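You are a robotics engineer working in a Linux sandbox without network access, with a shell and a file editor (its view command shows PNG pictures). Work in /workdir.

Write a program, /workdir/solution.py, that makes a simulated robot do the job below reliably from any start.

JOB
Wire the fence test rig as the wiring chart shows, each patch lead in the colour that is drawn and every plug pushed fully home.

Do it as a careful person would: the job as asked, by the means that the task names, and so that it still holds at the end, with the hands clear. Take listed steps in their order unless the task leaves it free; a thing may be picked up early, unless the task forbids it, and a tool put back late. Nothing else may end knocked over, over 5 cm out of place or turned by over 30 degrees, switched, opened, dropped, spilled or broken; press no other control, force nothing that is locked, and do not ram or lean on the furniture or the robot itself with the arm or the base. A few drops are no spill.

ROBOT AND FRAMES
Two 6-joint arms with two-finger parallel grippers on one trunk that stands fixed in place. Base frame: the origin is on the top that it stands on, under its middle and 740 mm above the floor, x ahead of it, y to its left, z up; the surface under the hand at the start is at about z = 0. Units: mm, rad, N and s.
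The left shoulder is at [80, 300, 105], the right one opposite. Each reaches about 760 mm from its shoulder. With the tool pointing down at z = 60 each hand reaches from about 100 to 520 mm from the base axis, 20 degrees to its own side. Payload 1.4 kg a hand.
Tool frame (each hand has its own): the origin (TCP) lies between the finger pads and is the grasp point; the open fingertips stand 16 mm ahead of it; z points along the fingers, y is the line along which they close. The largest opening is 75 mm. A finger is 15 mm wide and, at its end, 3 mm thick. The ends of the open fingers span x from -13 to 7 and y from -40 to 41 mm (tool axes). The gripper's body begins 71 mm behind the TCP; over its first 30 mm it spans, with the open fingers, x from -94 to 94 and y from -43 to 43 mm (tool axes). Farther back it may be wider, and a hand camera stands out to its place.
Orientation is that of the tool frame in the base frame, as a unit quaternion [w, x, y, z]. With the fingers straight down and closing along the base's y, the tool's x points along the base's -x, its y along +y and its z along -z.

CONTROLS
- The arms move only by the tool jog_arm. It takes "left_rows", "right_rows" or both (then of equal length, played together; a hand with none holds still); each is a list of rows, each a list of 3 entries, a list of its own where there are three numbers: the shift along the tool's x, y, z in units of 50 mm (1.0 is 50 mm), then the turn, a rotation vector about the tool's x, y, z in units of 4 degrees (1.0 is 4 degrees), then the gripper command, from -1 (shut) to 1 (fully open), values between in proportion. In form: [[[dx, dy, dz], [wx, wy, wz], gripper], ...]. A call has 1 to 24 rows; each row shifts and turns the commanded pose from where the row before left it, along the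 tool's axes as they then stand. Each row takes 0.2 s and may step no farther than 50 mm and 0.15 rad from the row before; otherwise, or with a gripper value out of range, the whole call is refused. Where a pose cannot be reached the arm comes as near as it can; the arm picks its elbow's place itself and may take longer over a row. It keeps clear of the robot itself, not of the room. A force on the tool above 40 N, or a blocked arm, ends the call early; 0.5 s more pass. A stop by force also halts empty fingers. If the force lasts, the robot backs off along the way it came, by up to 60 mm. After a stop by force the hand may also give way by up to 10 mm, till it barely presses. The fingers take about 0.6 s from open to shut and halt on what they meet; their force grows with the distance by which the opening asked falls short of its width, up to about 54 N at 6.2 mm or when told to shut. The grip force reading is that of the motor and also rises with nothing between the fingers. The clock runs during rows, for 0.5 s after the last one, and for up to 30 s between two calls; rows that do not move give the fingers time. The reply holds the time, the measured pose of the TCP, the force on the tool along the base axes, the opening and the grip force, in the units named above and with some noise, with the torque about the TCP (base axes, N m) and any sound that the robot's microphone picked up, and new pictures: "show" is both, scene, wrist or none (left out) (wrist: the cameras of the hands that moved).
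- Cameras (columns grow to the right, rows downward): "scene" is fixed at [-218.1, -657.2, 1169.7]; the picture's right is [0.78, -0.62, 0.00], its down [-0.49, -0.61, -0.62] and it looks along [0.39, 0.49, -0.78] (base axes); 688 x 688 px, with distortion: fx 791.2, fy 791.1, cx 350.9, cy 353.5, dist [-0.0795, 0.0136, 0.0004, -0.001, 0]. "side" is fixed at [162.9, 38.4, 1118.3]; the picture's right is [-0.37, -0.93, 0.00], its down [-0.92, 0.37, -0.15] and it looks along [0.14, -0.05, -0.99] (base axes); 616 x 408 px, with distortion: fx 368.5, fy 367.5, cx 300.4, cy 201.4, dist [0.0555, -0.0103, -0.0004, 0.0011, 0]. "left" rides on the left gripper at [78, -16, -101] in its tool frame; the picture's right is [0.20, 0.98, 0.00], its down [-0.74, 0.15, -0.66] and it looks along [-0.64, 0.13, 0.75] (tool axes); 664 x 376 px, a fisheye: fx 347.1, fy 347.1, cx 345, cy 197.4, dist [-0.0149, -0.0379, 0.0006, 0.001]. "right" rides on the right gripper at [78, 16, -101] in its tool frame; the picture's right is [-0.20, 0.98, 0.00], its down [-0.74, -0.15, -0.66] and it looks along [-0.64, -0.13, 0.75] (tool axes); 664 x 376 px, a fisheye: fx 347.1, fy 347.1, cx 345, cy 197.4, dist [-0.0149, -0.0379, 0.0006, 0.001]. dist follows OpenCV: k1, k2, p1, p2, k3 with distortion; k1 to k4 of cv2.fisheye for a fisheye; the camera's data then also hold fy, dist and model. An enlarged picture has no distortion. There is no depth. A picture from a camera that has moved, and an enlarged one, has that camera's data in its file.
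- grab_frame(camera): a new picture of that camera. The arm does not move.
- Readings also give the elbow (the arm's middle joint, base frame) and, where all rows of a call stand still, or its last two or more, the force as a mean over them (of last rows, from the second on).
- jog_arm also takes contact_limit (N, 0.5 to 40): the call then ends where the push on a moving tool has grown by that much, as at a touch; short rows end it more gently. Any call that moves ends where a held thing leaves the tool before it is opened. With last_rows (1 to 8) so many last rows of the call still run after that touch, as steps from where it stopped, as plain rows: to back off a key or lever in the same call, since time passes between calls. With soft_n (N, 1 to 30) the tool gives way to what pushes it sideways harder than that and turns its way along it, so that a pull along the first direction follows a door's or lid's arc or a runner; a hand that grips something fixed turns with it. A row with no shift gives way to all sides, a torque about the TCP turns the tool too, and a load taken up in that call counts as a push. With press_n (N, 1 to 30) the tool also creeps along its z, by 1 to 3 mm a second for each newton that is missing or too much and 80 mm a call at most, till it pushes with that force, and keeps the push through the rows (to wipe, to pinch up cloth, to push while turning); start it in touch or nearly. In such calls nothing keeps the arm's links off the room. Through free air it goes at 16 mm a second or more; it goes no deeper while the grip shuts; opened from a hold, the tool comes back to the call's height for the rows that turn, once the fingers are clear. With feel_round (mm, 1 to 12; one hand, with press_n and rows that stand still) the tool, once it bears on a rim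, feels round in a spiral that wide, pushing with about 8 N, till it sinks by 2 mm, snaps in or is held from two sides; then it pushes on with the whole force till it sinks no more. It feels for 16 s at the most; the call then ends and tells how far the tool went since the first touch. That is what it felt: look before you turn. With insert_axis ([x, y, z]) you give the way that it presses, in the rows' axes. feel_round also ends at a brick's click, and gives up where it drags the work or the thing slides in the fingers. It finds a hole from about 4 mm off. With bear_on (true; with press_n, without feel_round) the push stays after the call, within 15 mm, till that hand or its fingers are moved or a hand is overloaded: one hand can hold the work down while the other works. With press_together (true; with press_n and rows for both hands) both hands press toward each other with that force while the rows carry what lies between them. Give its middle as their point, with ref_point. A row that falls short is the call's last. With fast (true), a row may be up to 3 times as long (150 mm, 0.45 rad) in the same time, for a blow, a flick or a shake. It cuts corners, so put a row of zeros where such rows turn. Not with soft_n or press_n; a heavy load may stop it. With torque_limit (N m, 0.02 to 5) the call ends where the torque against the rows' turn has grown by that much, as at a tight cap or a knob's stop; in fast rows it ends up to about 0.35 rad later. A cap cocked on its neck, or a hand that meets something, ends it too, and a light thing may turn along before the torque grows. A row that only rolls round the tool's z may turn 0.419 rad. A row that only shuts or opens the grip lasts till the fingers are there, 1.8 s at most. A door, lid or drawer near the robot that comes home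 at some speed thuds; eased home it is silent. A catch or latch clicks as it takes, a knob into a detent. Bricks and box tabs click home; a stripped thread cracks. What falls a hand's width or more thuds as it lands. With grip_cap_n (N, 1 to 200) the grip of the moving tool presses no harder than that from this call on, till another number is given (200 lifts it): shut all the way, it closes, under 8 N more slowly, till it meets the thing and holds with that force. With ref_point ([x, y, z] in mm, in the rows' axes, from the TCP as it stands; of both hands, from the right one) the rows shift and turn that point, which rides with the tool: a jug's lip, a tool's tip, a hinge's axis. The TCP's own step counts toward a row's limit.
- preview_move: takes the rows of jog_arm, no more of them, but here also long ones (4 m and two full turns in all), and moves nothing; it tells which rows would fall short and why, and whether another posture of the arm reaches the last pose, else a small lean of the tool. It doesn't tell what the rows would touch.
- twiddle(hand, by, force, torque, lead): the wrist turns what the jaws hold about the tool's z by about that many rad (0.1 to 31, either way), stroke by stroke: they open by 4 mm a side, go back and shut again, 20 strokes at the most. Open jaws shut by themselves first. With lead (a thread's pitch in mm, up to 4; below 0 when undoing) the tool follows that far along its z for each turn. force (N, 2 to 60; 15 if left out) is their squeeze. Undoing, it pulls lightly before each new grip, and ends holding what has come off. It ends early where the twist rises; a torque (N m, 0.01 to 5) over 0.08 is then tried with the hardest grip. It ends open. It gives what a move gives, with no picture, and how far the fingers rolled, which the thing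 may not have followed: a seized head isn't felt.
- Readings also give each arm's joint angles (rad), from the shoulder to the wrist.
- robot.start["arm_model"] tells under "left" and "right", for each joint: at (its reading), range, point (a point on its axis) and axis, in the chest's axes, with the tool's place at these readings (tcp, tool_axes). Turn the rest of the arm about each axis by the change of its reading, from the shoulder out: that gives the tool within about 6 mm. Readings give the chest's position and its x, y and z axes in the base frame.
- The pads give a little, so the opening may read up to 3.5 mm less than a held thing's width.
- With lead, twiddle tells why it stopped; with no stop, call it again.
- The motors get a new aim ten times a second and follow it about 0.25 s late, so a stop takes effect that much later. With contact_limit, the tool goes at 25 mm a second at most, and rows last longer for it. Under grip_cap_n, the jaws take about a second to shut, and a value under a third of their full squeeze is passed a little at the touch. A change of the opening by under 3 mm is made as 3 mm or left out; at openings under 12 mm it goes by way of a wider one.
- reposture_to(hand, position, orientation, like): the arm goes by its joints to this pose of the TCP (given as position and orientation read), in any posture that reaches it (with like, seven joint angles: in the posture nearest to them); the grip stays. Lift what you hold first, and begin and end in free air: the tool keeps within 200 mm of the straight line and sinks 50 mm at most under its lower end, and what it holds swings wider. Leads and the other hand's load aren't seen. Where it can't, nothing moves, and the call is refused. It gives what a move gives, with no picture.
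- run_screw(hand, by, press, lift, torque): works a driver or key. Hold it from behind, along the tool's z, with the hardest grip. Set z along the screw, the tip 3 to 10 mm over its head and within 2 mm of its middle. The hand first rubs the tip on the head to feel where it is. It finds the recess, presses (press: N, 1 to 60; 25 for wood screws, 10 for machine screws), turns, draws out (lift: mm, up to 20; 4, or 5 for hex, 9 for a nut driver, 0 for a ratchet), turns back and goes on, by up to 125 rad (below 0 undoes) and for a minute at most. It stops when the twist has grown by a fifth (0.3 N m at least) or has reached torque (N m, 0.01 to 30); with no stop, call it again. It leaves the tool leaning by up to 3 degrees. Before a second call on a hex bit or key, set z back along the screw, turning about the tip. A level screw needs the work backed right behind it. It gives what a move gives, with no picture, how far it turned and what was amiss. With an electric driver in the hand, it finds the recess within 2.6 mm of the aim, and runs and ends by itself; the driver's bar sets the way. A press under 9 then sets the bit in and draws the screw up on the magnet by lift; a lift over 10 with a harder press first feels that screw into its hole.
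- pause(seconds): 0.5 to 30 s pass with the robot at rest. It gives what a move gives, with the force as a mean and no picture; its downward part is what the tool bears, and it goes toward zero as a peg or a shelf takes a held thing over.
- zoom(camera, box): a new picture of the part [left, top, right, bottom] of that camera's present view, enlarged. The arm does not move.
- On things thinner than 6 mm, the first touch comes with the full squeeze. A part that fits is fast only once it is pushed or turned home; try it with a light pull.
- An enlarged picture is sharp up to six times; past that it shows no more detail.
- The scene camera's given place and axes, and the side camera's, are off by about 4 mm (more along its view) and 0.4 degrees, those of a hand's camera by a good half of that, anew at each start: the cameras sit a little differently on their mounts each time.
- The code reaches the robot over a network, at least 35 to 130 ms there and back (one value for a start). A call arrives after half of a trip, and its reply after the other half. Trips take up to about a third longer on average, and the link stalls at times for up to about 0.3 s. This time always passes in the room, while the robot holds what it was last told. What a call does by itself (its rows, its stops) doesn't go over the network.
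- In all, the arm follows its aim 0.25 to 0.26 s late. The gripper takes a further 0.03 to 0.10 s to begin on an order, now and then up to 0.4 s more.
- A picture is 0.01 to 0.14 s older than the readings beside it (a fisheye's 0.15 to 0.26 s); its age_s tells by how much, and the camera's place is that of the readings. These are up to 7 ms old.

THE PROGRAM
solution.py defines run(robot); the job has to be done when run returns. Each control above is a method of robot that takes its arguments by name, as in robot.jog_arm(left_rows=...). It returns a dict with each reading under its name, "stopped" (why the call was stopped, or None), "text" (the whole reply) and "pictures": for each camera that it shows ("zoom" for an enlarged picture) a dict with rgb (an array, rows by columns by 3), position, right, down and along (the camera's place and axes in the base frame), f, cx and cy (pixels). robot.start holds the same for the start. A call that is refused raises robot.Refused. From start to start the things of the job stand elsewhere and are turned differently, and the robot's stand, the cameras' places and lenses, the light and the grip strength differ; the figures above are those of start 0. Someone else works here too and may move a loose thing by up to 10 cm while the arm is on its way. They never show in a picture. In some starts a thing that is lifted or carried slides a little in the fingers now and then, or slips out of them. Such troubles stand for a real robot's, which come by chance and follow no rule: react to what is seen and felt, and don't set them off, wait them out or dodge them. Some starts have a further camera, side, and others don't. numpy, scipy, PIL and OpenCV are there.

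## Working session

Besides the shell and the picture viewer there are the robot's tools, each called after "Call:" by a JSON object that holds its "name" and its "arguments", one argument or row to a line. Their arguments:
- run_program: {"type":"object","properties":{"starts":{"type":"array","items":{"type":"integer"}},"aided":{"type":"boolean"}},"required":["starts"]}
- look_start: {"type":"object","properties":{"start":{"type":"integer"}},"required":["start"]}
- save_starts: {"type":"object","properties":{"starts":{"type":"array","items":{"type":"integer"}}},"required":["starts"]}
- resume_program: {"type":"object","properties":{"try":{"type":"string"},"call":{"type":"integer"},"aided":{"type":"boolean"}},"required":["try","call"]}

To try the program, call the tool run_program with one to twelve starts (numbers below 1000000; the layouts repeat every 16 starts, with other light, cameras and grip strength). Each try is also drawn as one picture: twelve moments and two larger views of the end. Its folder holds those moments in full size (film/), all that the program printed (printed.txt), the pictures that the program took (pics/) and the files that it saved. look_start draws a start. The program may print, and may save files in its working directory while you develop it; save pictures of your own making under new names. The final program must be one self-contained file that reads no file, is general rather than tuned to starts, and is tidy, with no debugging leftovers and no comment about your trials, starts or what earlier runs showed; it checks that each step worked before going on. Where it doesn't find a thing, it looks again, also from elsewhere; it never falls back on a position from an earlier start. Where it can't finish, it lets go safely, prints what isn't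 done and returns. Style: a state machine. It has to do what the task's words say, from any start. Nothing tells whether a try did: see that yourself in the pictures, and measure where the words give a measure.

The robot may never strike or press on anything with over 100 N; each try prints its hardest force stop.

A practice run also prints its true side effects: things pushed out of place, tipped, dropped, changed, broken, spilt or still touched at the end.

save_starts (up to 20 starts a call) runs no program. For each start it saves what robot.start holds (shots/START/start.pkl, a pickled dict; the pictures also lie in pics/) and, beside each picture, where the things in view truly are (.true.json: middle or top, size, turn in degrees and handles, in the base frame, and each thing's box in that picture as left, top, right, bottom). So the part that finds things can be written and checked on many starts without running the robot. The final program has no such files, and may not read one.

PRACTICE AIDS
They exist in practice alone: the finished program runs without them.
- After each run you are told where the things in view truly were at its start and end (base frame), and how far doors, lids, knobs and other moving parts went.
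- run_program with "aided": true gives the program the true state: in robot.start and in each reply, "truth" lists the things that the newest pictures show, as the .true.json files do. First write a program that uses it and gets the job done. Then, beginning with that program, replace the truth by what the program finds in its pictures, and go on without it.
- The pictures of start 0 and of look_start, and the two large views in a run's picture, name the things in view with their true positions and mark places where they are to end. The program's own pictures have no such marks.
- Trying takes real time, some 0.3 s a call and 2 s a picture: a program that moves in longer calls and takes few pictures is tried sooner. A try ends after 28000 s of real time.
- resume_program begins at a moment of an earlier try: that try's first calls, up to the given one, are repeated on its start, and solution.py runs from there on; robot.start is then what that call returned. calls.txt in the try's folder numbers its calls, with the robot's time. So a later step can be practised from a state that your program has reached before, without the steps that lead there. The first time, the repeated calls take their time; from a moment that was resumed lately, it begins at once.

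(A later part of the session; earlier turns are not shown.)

```bash
cd /workdir; cat dev/dbg.py; cat dev/mk.sh; ls -la runs/020_start7 runs/020_start3; cat runs/020_start7/printed.txt | tail; tail -5 runs/020_start0/printed.txt; tail -5 runs/020_start0/calls.txt
```

```text
# ======== development harness (not part of the final program)
import pickle, time, traceback, os
np.set_printoptions(precision=1, suppress=True, linewidth=200)
LOG, NOTES, SNAPS = [], [], []
STOP_AFTER = 99
def say(*a):
    NOTES.append('[%d] ' % len(LOG) + ' '.join(str(x) for x in a))
_print = print
def print(*a):
    say('PRINT', *a); _print('[%d]' % len(LOG), *a)
def pack(rep):
    return dict(rep, pictures={k: dict(p, rgb=cv2.imencode('.png', np.asarray(p['rgb'], np.uint8), [cv2.IMWRITE_PNG_COMPRESSION, 1])[1].tobytes()) for k, p in (rep.get('pictures') or {}).items()})
def unpack(rep):
    return dict(rep, pictures={k: dict(p, rgb=cv2.imdecode(np.frombuffer(p['rgb'], np.uint8), 1) if isinstance(p['rgb'], bytes) else p['rgb']) for k, p in (rep.get('pictures') or {}).items()})
class Rec:
    def __init__(s, robot, replay=()):
        s.r = robot; s.Refused = robot.Refused; s.replay = list(replay); s.start = robot.start
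    def __getattr__(s, name):
        def call(**kw):
            rep = unpack(s.replay.pop(0)[2]) if s.replay else getattr(s.r, name)(**kw)
            LOG.append((name, kw, pack(rep)))
            if rep.get('stopped') or 'out of reach' in rep['text']: say('STOP', rep.get('stopped'), [k + str(v) for k, v in rep.items() if 'reach' in k])
            if rep.get('heard'): say('heard', rep['heard'])
            return rep
        return call
def top_image(job):
    b = job.bench; im = np.clip(b.rgb[..., ::-1] * 150, 0, 255).astype(np.uint8).copy(); im[b.quality == 0] = (70, 30, 70)
    P = lambda p: tuple(int(round(x)) for x in Bench.cell(np.asarray(p)[:2]))
    for n in SOCKETS: cv2.circle(im, P(job.rig.socket(n)), 5, (255, 255, 255), -1 if n in job.cell.filled else 1)
    for l in job.leads:
        for p in (l.path if l.path is not None else [])[::2]: cv2.circle(im, P(p), 1, (255, 255, 255), -1)
        for k in l.loose: cv2.putText(im, 'LR'[k], P(l.ends[k].at(34)), 0, 0.4, (255, 255, 255), 1)
    for c in COLOURS:
        for p in b.plugs(c): cv2.arrowedLine(im, P(p.position), P(p.at(28)), (255, 255, 0), 1)
    m = job.move
    if m: cv2.arrowedLine(im, P(m.plug.position), P(job.rig.socket(m.socket) if m.spot is None else m.spot.position), (0, 255, 255), 1, tipLength=0.05)
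    if m and m.landing: cv2.polylines(im, [np.array([P(p) for p in m.landing.path])], False, (0, 255, 255), 1)
    cv2.putText(im, 'move %d call %d' % (job.moves, len(LOG)), (5, 20), 0, 0.6, (255, 255, 255), 1)
    return im
def draw_fit(v, p):
    im = np.clip(v.rgb[..., ::-1], 0, 255).astype(np.uint8).copy()
    pl, _, _ = plug_edges((v.origin - p.position) @ p.axes)
    for x in v.pixels(p.position + pl @ p.axes.T):
        if np.isfinite(x).all(): cv2.circle(im, (int(x[0] * 16), int(x[1] * 16)), 28, (255, 255, 0), -1, cv2.LINE_AA, 4)
    im = im[::-1, ::-1].copy(); cv2.putText(im, '%d %s %.2f' % (len(LOG), CUR[0], p.score), (5, 30), 0, 1.0, (0, 255, 255), 2)
    return im
CUR = ['']
def wrapf(owner, name, after):
    f = owner[name] if isinstance(owner, dict) else getattr(owner, name)
    def g(*a, **k):
        r = f(*a, **k); after(r, *a, **k); return r
    if isinstance(owner, dict): owner[name] = g
    else: setattr(owner, name, g)
def _fit(p, v, g, *a, **k):
    if len(a) > 1 and a[1] == 24: return
    say('  fit %.2f' % p.score, p.colour, p.position, 'moved', (p.position - g.position) @ g.axes, np.degrees(turn_vector(g.axes.T @ p.axes)), 'in hand', (p.position - v.tcp) @ v.tool @ tool_axes(0, PLUGGING_TILT).T)
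    cv2.imwrite('fit_%04d.jpg' % len(LOG), draw_fit(v, p))
wrapf(globals(), 'fit_plug', _fit)
wrapf(globals(), 'search_plug', lambda p, v, g: (say('  WIDE'), _fit(p, v, g)))
wrapf(globals(), 'crossed', lambda r, *a: r and say('PRINT crossed'))
wrapf(globals(), 'socket_shift', lambda r, *a: say('  ring', r))
wrapf(Arm, 'settle', lambda r, s, p, rot: say('  settle err', s.pose[0] - p, 'fric', s.friction * 1000))
wrapf(Arm, 'slide', lambda r, s, p, rot, *a: say('  slide err', s.pose[0] - p, np.degrees(turn_vector(s.pose[1] @ rot.T)), 'tipz %.1f' % (s.pose[0] + s.pose[1] @ FINGERTIP)[2]))
wrapf(Arm, 'grip', lambda r, s, o: say('  grip', o, s.width, s.cell.reply[s.hand + '_grip_force']))
wrapf(Job, 'push', lambda r, s, *a: say('  push', a[0], s.tip(), s.cell.reply.get(s.arm.hand + '_mean force')))
def _state(name):
    f = getattr(Job, name)
    def g(s):
        CUR[0] = name; t0 = time.process_time(); n0 = len(LOG)
        if name == 'survey' and s.moves >= STOP_AFTER: f(s); s.move = None; cv2.imwrite('top_end.jpg', top_image(s)); return State.FINISH
        r = f(s); extra = ''
        if name == 'choose':
            m = s.move if r in (State.INSPECT, State.TUG) else None; s.move, keep = m, s.move
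            cv2.imwrite('top_%04d.jpg' % len(LOG), top_image(s)); s.move = keep
            if m: extra = 'MOVE %d: %s %s end %d u=%.0f hd=%.0f -> %s %s' % (s.moves, m.grip.hand, m.lead.colour, m.end, s.rig.along(m.plug.position), np.degrees(m.plug.heading), m.socket, '' if m.spot is None else '%s u=%.0f d=%.0f hd=%.0f tilt %.1f %s' % ('RELAY' if m.flight else 'TUG' if m.piece else 'shift', s.rig.along(m.spot.position), -s.rig.to_rig(m.spot.position)[0], np.degrees(m.spot.heading), m.grip.tilt, m.grip.backward))
        if name in ('calibrate', 'finish') and s.calibration.rig:
            for h in HANDS:
                a = s.calibration.values[s.calibration._part(h)]; say('  ', h, np.degrees(a[:6]), np.degrees(a[6:9]), a[9:12], np.degrees(a[12:15]), a[15:])
            extra = str(s.calibration.values[-3:] * [1, 1, 57.3]) + ' tips %d posts %d sightings %s' % (len(s.calibration.fingertips), len(s.posts), [len(x[0]) for x in s.calibration.sightings.values()])
        if name in ('aim', 'seek') and s.arm.held is not None and s.hole is not None: extra = 'tip %s' % s.tip()
        say(name, '->', r.name, 't=%.0f cpu=%.1f calls=%d' % (s.cell.reply['time'], time.process_time() - t0, len(LOG) - n0), extra)
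        return r
    setattr(Job, name, g)
for _s in State:
    if _s is not State.DONE: _state(_s.name.lower())
REPLAY = None
def run(robot):
    t0 = time.time(); replay = []; start = robot.start
    if REPLAY:
        old = pickle.load(open('/workdir/runs/%s/log.pkl' % REPLAY[0], 'rb')); start = old[0]; replay = old[1][:REPLAY[1]]
    rec = Rec(robot, replay); rec.start = start
    try:
        job = Job(rec); job.run()
    except Exception:
        print(traceback.format_exc()[-1500:])
    finally:
        say('real %.0f s' % (time.time() - t0))
        open('notes.txt', 'w').write('\n'.join(NOTES) + '\n')
        pickle.dump((start, LOG), open('log.pkl', 'wb'))
#!/bin/bash
# usage: mk.sh [python statements appended]
cd /workdir; cat src/m*.py dev/dbg.py > solution.py; for a in "$@"; do echo "$a" >> solution.py; done; python -m py_compile solution.py && wc -l solution.py
runs/020_start3:
total 4608
drwxr-xr-x  4 agent agent   4096 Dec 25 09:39 .
drwxr-xr-x 50 agent agent   4096 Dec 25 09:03 ..
drwxr-xr-x  2 agent agent  20480 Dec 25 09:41 .link
-rw-r--r--  1 agent agent  95794 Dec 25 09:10 fit_0070.jpg
-rw-r--r--  1 agent agent  91633 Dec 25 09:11 fit_0074.jpg
-rw-r--r--  1 agent agent  98580 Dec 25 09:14 fit_0095.jpg
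-rw-r--r--  1 agent agent 100404 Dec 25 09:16 fit_0112.jpg
-rw-r--r--  1 agent agent 111551 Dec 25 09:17 fit_0119.jpg
-rw-r--r--  1 agent agent 109636 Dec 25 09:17 fit_0125.jpg
-rw-r--r--  1 agent agent  98834 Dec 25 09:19 fit_0134.jpg
-rw-r--r--  1 agent agent 112942 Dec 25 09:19 fit_0141.jpg
-rw-r--r--  1 agent agent 106197 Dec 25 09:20 fit_0147.jpg
-rw-r--r--  1 agent agent  99665 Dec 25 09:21 fit_0156.jpg
-rw-r--r--  1 agent agent 108977 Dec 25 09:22 fit_0163.jpg
-rw-r--r--  1 agent agent 106433 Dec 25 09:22 fit_0169.jpg
-rw-r--r--  1 agent agent 104885 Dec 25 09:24 fit_0180.jpg
-rw-r--r--  1 agent agent 112105 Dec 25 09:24 fit_0187.jpg
-rw-r--r--  1 agent agent 109115 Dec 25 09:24 fit_0193.jpg
-rw-r--r--  1 agent agent  97001 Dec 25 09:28 fit_0202.jpg
-rw-r--r--  1 agent agent 101150 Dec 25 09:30 fit_0219.jpg
-rw-r--r--  1 agent agent 111231 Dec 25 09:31 fit_0226.jpg
-rw-r--r--  1 agent agent 106571 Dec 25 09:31 fit_0232.jpg
-rw-r--r--  1 agent agent  98018 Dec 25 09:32 fit_0244.jpg
-rw-r--r--  1 agent agent 116778 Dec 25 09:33 fit_0251.jpg
-rw-r--r--  1 agent agent 108725 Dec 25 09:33 fit_0257.jpg
-rw-r--r--  1 agent agent  85029 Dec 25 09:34 fit_0267.jpg
-rw-r--r--  1 agent agent  85959 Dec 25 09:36 fit_0284.jpg
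drwxr-xr-x  2 agent agent  12288 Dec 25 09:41 pics
-rw-r--r--  1 agent agent      0 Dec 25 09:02 printed.txt
-rw-r--r--  1 agent agent 128549 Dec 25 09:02 solution.py
-rw-r--r--  1 agent agent 151732 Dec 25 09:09 top_0064.jpg
-rw-r--r--  1 agent agent 152171 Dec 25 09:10 top_0070.jpg
-rw-r--r--  1 agent agent 149649 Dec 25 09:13 top_0090.jpg
-rw-r--r--  1 agent agent 150985 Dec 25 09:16 top_0108.jpg
-rw-r--r--  1 agent agent 150210 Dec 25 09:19 top_0130.jpg
-rw-r--r--  1 agent agent 150510 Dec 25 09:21 top_0152.jpg
-rw-r--r--  1 agent agent 149392 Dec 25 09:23 top_0176.jpg
-rw-r--r--  1 agent agent 150955 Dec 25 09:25 top_0198.jpg
-rw-r--r--  1 agent agent 150287 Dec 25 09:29 top_0215.jpg
-rw-r--r--  1 agent agent 148034 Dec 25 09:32 top_0239.jpg
-rw-r--r--  1 agent agent 149119 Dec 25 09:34 top_0262.jpg
-rw-r--r--  1 agent agent 152269 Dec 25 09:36 top_0280.jpg
-rw-r--r--  1 agent agent 144005 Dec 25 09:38 top_0300.jpg
-rw-r--r--  1 agent agent  37900 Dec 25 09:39 top_0309.jpg

runs/020_start7:
total 4500
drwxr-xr-x  4 agent agent   4096 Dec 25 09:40 .
drwxr-xr-x 50 agent agent   4096 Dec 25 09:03 ..
drwxr-xr-x  2 agent agent  20480 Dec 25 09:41 .link
-rw-r--r--  1 agent agent 100056 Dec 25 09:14 fit_0109.jpg
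-rw-r--r--  1 agent agent 101483 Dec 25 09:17 fit_0130.jpg
-rw-r--r--  1 agent agent  99725 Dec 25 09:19 fit_0151.jpg
-rw-r--r--  1 agent agent  98124 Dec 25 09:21 fit_0173.jpg
-rw-r--r--  1 agent agent 104897 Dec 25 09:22 fit_0180.jpg
-rw-r--r--  1 agent agent 104158 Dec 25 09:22 fit_0186.jpg
-rw-r--r--  1 agent agent 100598 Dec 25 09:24 fit_0194.jpg
-rw-r--r--  1 agent agent 103119 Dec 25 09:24 fit_0201.jpg
-rw-r--r--  1 agent agent 103990 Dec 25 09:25 fit_0207.jpg
-rw-r--r--  1 agent agent 101204 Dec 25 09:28 fit_0216.jpg
-rw-r--r--  1 agent agent 106984 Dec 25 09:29 fit_0223.jpg
-rw-r--r--  1 agent agent 105688 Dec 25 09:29 fit_0229.jpg
-rw-r--r--  1 agent agent 105870 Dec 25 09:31 fit_0238.jpg
-rw-r--r--  1 agent agent 110212 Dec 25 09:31 fit_0245.jpg
-rw-r--r--  1 agent agent 107849 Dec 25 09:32 fit_0251.jpg
-rw-r--r--  1 agent agent 100770 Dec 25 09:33 fit_0260.jpg
-rw-r--r--  1 agent agent 103453 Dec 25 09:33 fit_0267.jpg
-rw-r--r--  1 agent agent 103924 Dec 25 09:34 fit_0273.jpg
-rw-r--r--  1 agent agent 102307 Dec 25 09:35 fit_0282.jpg
-rw-r--r--  1 agent agent  98864 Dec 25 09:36 fit_0287.jpg
-rw-r--r--  1 agent agent 102271 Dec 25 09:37 fit_0294.jpg
-rw-r--r--  1 agent agent 101938 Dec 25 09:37 fit_0300.jpg
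-rw-r--r--  1 agent agent  99038 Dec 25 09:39 fit_0313.jpg
-rw-r--r--  1 agent agent 105412 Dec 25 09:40 fit_0320.jpg
-rw-r--r--  1 agent agent 105336 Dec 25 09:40 fit_0326.jpg
drwxr-xr-x  2 agent agent  12288 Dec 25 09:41 pics
-rw-r--r--  1 agent agent      0 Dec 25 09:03 printed.txt
-rw-r--r--  1 agent agent 128549 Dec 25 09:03 solution.py
-rw-r--r--  1 agent agent 131997 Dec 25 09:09 top_0066.jpg
-rw-r--r--  1 agent agent  22729 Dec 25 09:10 top_0074.jpg
-rw-r--r--  1 agent agent 149912 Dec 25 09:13 top_0104.jpg
-rw-r--r--  1 agent agent 152082 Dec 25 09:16 top_0125.jpg
-rw-r--r--  1 agent agent 150478 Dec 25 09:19 top_0146.jpg
-rw-r--r--  1 agent agent 149180 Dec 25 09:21 top_0168.jpg
-rw-r--r--  1 agent agent 150551 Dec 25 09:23 top_0189.jpg
-rw-r--r--  1 agent agent 147800 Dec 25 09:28 top_0212.jpg
-rw-r--r--  1 agent agent 147462 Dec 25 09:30 top_0234.jpg
-rw-r--r--  1 agent agent 145282 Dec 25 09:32 top_0256.jpg
-rw-r--r--  1 agent agent 146505 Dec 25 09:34 top_0278.jpg
-rw-r--r--  1 agent agent 145973 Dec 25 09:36 top_0282.jpg
-rw-r--r--  1 agent agent 144369 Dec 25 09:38 top_0308.jpg
228 590.5 s jog_arm
229 594.1 s jog_arm
230 594.1 s grab_frame
231 598.4 s jog_arm
232 598.5 s grab_frame
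```

```bash
cd /workdir; awk '/^\[538\]/,/^\[605\]/' runs/020_start1/notes.txt | cut -c1-220; tail -42 runs/020_start1/notes.txt | cut -c1-200
```

```text
[538] survey -> CHOOSE t=1647 cpu=1.6 calls=4 
[538] choose -> INSPECT t=1647 cpu=0.6 calls=0 MOVE 23: left black end 1 u=101 hd=-8 -> PV - 
[541]   settle err [ 1.4 -0.5 -1.2] fric [1.7 4.4 8.2 7.2 5.3 5.8]
[542]   fit 0.92 black [384.7 228.9   9.3] moved [-2.7 -0.   2.4] [ 7.4 -0.3  0.5] in hand [  6.9   0.1 -33.2]
[542] inspect -> GRASP t=1656 cpu=0.7 calls=4 
[543]   slide err [1.8 0.1 1.5] [-0.  -0.1  0.2] tipz 22.5
[544]   slide err [ 5.1 -1.2  7.3] [-0.4 -1.7 -0.1] tipz 9.5
[545]   grip 0.0 13.3 58.8
[545] grasp -> AIM t=1663 cpu=0.0 calls=3 
[545] aim -> LAY_DOWN t=1663 cpu=0.0 calls=0 tip [-43.5 147.9 -27.5]
[547]   slide err [-1.7  0.5  1.7] [ 0.1  0.3 -0. ] tipz 11.8
[548]   grip 40.0 40.2 0.1
[549]   slide err [-0.5  1.2  0.8] [-0.1  0.2 -0.2] tipz 37.6
[549] lay_down -> SURVEY t=1672 cpu=1.5 calls=4 
[554] survey -> CHOOSE t=1686 cpu=2.9 calls=5 
[554] choose -> INSPECT t=1686 cpu=0.5 calls=0 MOVE 24: left black end 1 u=111 hd=-60 -> PV - 
[557]   settle err [ 0.3 -0.6 -1.5] fric [1.6 4.4 5.8 4.7 5.3 5.2]
[558]   fit 0.60 black [281.1 209.7   6.6] moved [ 2.2 -2.2 -0.3] [5.6 1.7 1.3] in hand [ 12.5  -1.9 -35.6]
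[558]   WIDE
[558]   fit 0.75 black [279.8 212.    9.8] moved [-0.5 -2.2  2.9] [ 7.4 19.9  1.2] in hand [  9.8  -1.9 -32.4]
[558] inspect -> GRASP t=1695 cpu=4.8 calls=4 
[559]   slide err [ 0.1 -0.4  0.3] [-0.1  0.1  0.1] tipz 21.8
[560]   slide err [1.  0.2 2.2] [ 0.1 -0.1 -0. ] tipz 4.6
[561]   grip 0.0 13.3 58.8
[561] grasp -> AIM t=1705 cpu=0.0 calls=3 
[564]   settle err [-1.  -0.1 -1.2] fric [1.9 4.4 7.3 6.5 6.6 7. ]
[565]   fit 0.64 black [423.8  75.4  31.5] moved [-0.8 -0.4 -2.4] [-17.9  -1.8  -0. ] in hand [  9.1  -0.4 -13.9]
[565]   ring [-0.   0.2  1.2]
[565] aim -> SEEK t=1714 cpu=0.6 calls=4 tip [-11.9  -1.   -3.9]
[568]   push (10.0, 10.0, 2) [ -3.7   2.2 -16.1] [-15.1, 0.44, 0.85]
[569]   push (5.0, 0.0, 2) [-11.8   0.9 -12.8] None
[569] seek -> AIM t=1726 cpu=0.1 calls=4 tip [-11.8   0.9 -12.8]
[570]   slide err [ 0.4  1.  -2.5] [0.9 0.3 0.4] tipz 30.4
[572]   settle err [ 0.5  0.2 -1.2] fric [1.6 4.9 6.8 6.8 6.3 7. ]
[573]   fit 0.57 black [428.2  77.4  37.3] moved [ 2.1 -0.2  2.4] [-8.5  5.5 -0. ] in hand [ 11.8   0.2 -12.3]
[573]   fit 0.62 black [430.   78.6  39.3] moved [4.  0.3 4.6] [-8.6 -3.6 -0.2] in hand [ 14.2   1.3 -11. ]
[573]   ring [ 0.1 -1.   1.5]
[573] aim -> AIM t=1731 cpu=1.8 calls=4 tip [-5.6  4.1  4.4]
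[574]   slide err [-0.5 -0.9 -0.8] [-0.3 -0.1 -0.2] tipz 28.6
[576]   settle err [-1.1 -0.2 -0.5] fric [1.6 5.  7.  7.4 4.4 6.7]
[577]   fit 0.64 black [423.2  74.   34.9] moved [-1.4 -0.2 -1.3] [-7.5 -0.6 -0.5] in hand [ 12.6   0.5 -11.6]
[577]   ring [ 0.  -0.6  1.4]
[577] aim -> SEEK t=1738 cpu=0.5 calls=4 tip [-12.5  -1.4  -1.1]
[580]   push (10.0, 10.0, 2) [ 2.2  2.4 -9.8] [-14.38, 2.08, -0.55]
[581]   push (5.0, 0.0, 2) [-10.5  -0.7  -5.5] None
[581] seek -> AIM t=1750 cpu=0.1 calls=4 tip [-10.5  -0.7  -5.5]
[582]   slide err [ 0.1 -0.3 -0.3] [ 0.   0.3 -0.3] tipz 30.1
[584]   settle err [ 0.7 -0.1 -0.1] fric [1.6 4.7 7.6 8.2 3.6 5.6]
[585]   fit 0.73 black [429.9  75.5  36.6] moved [ 3.4 -0.1  0.2] [-0.9 -1.4  0.1] in hand [ 16.    0.5 -12.3]
[585]   ring [ 0.  -0.3  1.5]
[585] aim -> SEEK t=1757 cpu=0.4 calls=4 tip [-5.8 -0.3  0.6]
[588]   push (10.0, 10.0, 2) [5.9 6.7 2.8] [-12.9, 0.71, 0.15]
[588] seek -> PRESS t=1766 cpu=0.1 calls=3 tip [5.9 6.7 2.8]
[589]   push (12.0, 26.0, 4) [17.   6.2  0.5] None
[589] press -> RELEASE t=1770 cpu=0.0 calls=1 
[590]   grip 24.0 23.6 0.0
[591]   fit 0.34 black [452.7  80.9  36.7] moved [ 0.3 -1.7 -1.6] [ 5.4 -0.7 -1. ] in hand [ 17.2  -1.1 -12.2]
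[592]   slide err [ 0.7 -0.3  0.1] [-0.2  0.3  0.2] tipz 61.0
[592] release -> SURVEY t=1773 cpu=0.6 calls=3 
[598] survey -> CHOOSE t=1785 cpu=2.7 calls=6 
[598] choose -> INSPECT t=1785 cpu=3.7 calls=0 MOVE 25: right red end 0 u=308 hd=52 -> None RELAY u=317 d=221 hd=29 tilt 0.7 False
[602]   settle err [-0.  -0.9  0.6] fric [1.6 8.8 9.8 7.3 4.  3.8]
[603]   fit 0.83 red [197.1  13.6  11.1] moved [0.9 3.8 4.2] [-3.4 -2.3  0.7] in hand [ 12.7   4.6 -33.1]
[603] inspect -> GRASP t=1803 cpu=1.2 calls=5 
[604]   slide err [-0.7 -0.7 -0.6] [0.1 0.  0.2] tipz 22.2
[605]   slide err [-0.4 -0.8  2.4] [-0.   0.1  0.1] tipz 6.2
[672]   ring [ 0.  -0.1  1. ]
[672] aim -> SEEK t=1996 cpu=2.1 calls=4 tip [-13.    0.2  -0.7]
[675]   push (10.0, 10.0, 2) [12.1  5.   1.6] [-10.36, 1.21, -1.71]
[675] seek -> PRESS t=2005 cpu=0.1 calls=3 tip [12.1  5.   1.6]
[676] heard snap
[676]   push (12.0, 26.0, 4) [15.2  0.7  0.2] None
[676] press -> RELEASE t=2008 cpu=0.0 calls=1 
[677]   grip 24.0 24.4 0.1
[678]   fit 0.90 red [448.8 112.6  36. ] moved [0.1 0.5 0. ] [-0.1 -0.2 -0.1] in hand [10.6  0.2 -9. ]
[679]   slide err [ 1.   1.5 -2.4] [0.2 0.2 0.2] tipz 56.9
[679] release -> SURVEY t=2012 cpu=0.5 calls=3 
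[685] survey -> CHOOSE t=2025 cpu=2.6 calls=6 
[685] choose -> INSPECT t=2025 cpu=0.3 calls=0 MOVE 29: left red end 0 u=-2 hd=75 -> SOLAR + 
[688]   settle err [ 1.6  1.1 -0. ] fric [3.5 4.4 4.9 4.2 7.3 5.7]
[689]   fit 0.88 red [313.2 327.5  10.8] moved [-1.7  3.5  3.9] [-4.4 -0.3  0.4] in hand [  7.9   4.9 -32.8]
[689] inspect -> GRASP t=2035 cpu=0.6 calls=4 
[690]   slide err [ 0.3 -0.   1.1] [ 0.1  0.1 -0. ] tipz 23.7
[691]   slide err [-1.2  0.5  1.6] [-0.1 -0.1  0.1] tipz 5.2
[692]   grip 0.0 13.5 58.9
[692] grasp -> AIM t=2040 cpu=0.0 calls=3 
[695]   settle err [-1.3  0.3  0.1] fric [2.9 4.4 5.  4.9 5.5 6. ]
[696]   fit 0.83 red [409.  332.4  36.4] moved [0.4 0.4 1.3] [-1.3 -0.4 -0.3] in hand [ 11.2   0.4 -10.1]
[696]   ring [ 0.  -0.8  1.1]
[696] aim -> SEEK t=2052 cpu=1.6 calls=4 tip [-10.9   1.4   0.5]
[699]   push (10.0, 10.0, 2) [11.4  0.9  1.5] [-11.08, 0.11, 0.01]
[699] seek -> PRESS t=2061 cpu=0.1 calls=3 tip [11.4  0.9  1.5]
[700] heard snap
[700]   push (12.0, 26.0, 4) [15.2  1.3 -0.1] None
[700] press -> RELEASE t=2064 cpu=0.0 calls=1 
[701]   grip 24.0 24.4 0.1
[702]   fit 0.90 red [434.9 333.6  35.9] moved [-0.1 -0.2  0.1] [-0.3 -0.2 -0.1] in hand [ 10.7   0.3 -10.6]
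[703]   slide err [-0.1  0.2 -3.7] [-0.   0.2 -0.1] tipz 56.4
[703] release -> CHOOSE t=2067 cpu=0.4 calls=3 
[703] choose -> CHECK t=2067 cpu=0.0 calls=0 
[703] check -> RESEAT t=2067 cpu=0.0 calls=0 
[703] reseat -> CHOOSE t=2067 cpu=0.0 calls=0 
[703] choose -> FINISH t=2067 cpu=0.0 calls=0 
[704] PRINT The rig is wired as the chart shows.
[704]    left [-3.8 -0.2  0.4  5.9 -0.6  2.1] [0.5 0.1 0. ] [-1.4  0.3  3. ] [-0.   0.4 -0.1] [-1.6]
[704]    right [ 3.5 -0.  -0.7 -2.2  0.8  0. ] [0.4 0.  0.1] [ 1.3  0.5 -1.1] [ 0.3  0.2 -0.3] [-4.8]
[704] finish -> DONE t=2071 cpu=0.1 calls=1 [448.3 334.    3.5] tips 4 posts 102 sightings [5, 8, 8, 7, 5, 8, 5, 4, 5, 6, 10, 12, 6, 4, 6, 10, 5, 4, 6, 5, 7, 7, 4, 5, 7, 8, 7, 5, 6, 4, 5, 4, 5, 6, 6, 
[704] real 4449 s
```

```bash
cd /workdir; ls runs/020_start1 | grep -v "^top\|^fit"; ls runs/020_start1 | grep "fit_05\|fit_06\|fit_07" | tr '\n' ' '; cat dev/fits.py; cat dev/pics.py; cat dev/tops.py
```

```text
calls.txt
film
film.png
log.pkl
notes.txt
pics
printed.txt
solution.py
fit_0503.jpg fit_0520.jpg fit_0527.jpg fit_0533.jpg fit_0542.jpg fit_0558.jpg fit_0565.jpg fit_0573.jpg fit_0577.jpg fit_0585.jpg fit_0591.jpg fit_0603.jpg fit_0624.jpg fit_0646.jpg fit_0665.jpg fit_0672.jpg fit_0678.jpg fit_0689.jpg fit_0696.jpg fit_0702.jpg import sys,cv2,numpy as np
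ims=[]
for a in sys.argv[3:]:
    r,n=a.split(':'); im=cv2.imread('/workdir/runs/%s/fit_%04d.jpg'%(r,int(n))); s=int(sys.argv[2]); im=cv2.resize(im,(s,s),interpolation=cv2.INTER_AREA); cv2.putText(im,r,(5,s-8),0,0.6,(0,255,255),2); ims.append(im)
n=int(sys.argv[1])
while len(ims)%n: ims.append(ims[0]*0)
cv2.imwrite('/workdir/v/b.jpg',np.vstack([np.hstack(ims[i:i+n]) for i in range(0,len(ims),n)]),[cv2.IMWRITE_JPEG_QUALITY,90])
"""pics.py RUN a b ncols width : the pictures in the log between two calls"""
import sys,pickle,cv2,numpy as np
st,L=pickle.load(open('/workdir/runs/%s/log.pkl'%sys.argv[1],'rb')); a,b,n,w=map(int,sys.argv[2:6]); ims=[]
for k,(name,kw,rep) in enumerate(L):
    if a<=k+1<=b:
        for c,p in rep['pictures'].items():
            im=cv2.imdecode(np.frombuffer(p['rgb'],np.uint8),1)[::-1,::-1,::-1]; h=w*2//3; s=min(w/im.shape[1],h/im.shape[0]); im=cv2.resize(im,None,fx=s,fy=s,interpolation=cv2.INTER_AREA)
            o=np.zeros((h,w,3),np.uint8); o[:im.shape[0],:im.shape[1]]=im[:h,:w]; cv2.putText(o,'%d %s'%(k+1,c),(5,20),0,0.6,(0,255,255),2); ims.append(o)
while len(ims)%n: ims.append(ims[0]*0)
cv2.imwrite('/workdir/v/b.jpg',np.vstack([np.hstack(ims[i:i+n]) for i in range(0,len(ims),n)]),[cv2.IMWRITE_JPEG_QUALITY,90]); print(len(ims))
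import sys,glob,cv2,numpy as np
run=sys.argv[1]; a,b=int(sys.argv[2]),int(sys.argv[3]); x0,x1=(int(sys.argv[4]),int(sys.argv[5])) if len(sys.argv)>4 else (0,1408)
r0,r1=(int(sys.argv[6]),int(sys.argv[7])) if len(sys.argv)>6 else (180,672)
sc=float(sys.argv[8]) if len(sys.argv)>8 else 0.64
fs=[f for f in sorted(glob.glob('/workdir/runs/%s/top_*.jpg'%run)) if f[-8:-4].isdigit() and a<=int(f[-8:-4])<=b]
ims=[]
for f in fs:
    im=cv2.imread(f); t=im[5:28,:190].copy(); im=im[r0:r1,x0:x1].copy(); im[:23,:190]=t; ims.append(cv2.resize(im,None,fx=sc,fy=sc,interpolation=cv2.INTER_AREA))
n=max(1,int(1810//((x1-x0)*sc)))
while len(ims)%n: ims.append(ims[0]*0)
cv2.imwrite('/workdir/v/a.jpg',np.vstack([np.hstack(ims[i:i+n]) for i in range(0,len(ims),n)]),[cv2.IMWRITE_JPEG_QUALITY,90]); print(len(fs))
```

```bash
cd /workdir; python dev/fits.py 4 440 020_start1:542 020_start1:558 020_start1:565 020_start1:573 020_start1:577 020_start1:585 020_start1:591 020_start1:678; python dev/tops.py 020_start1 425 600 200 760 300 672 0.8
```

```text
9
```

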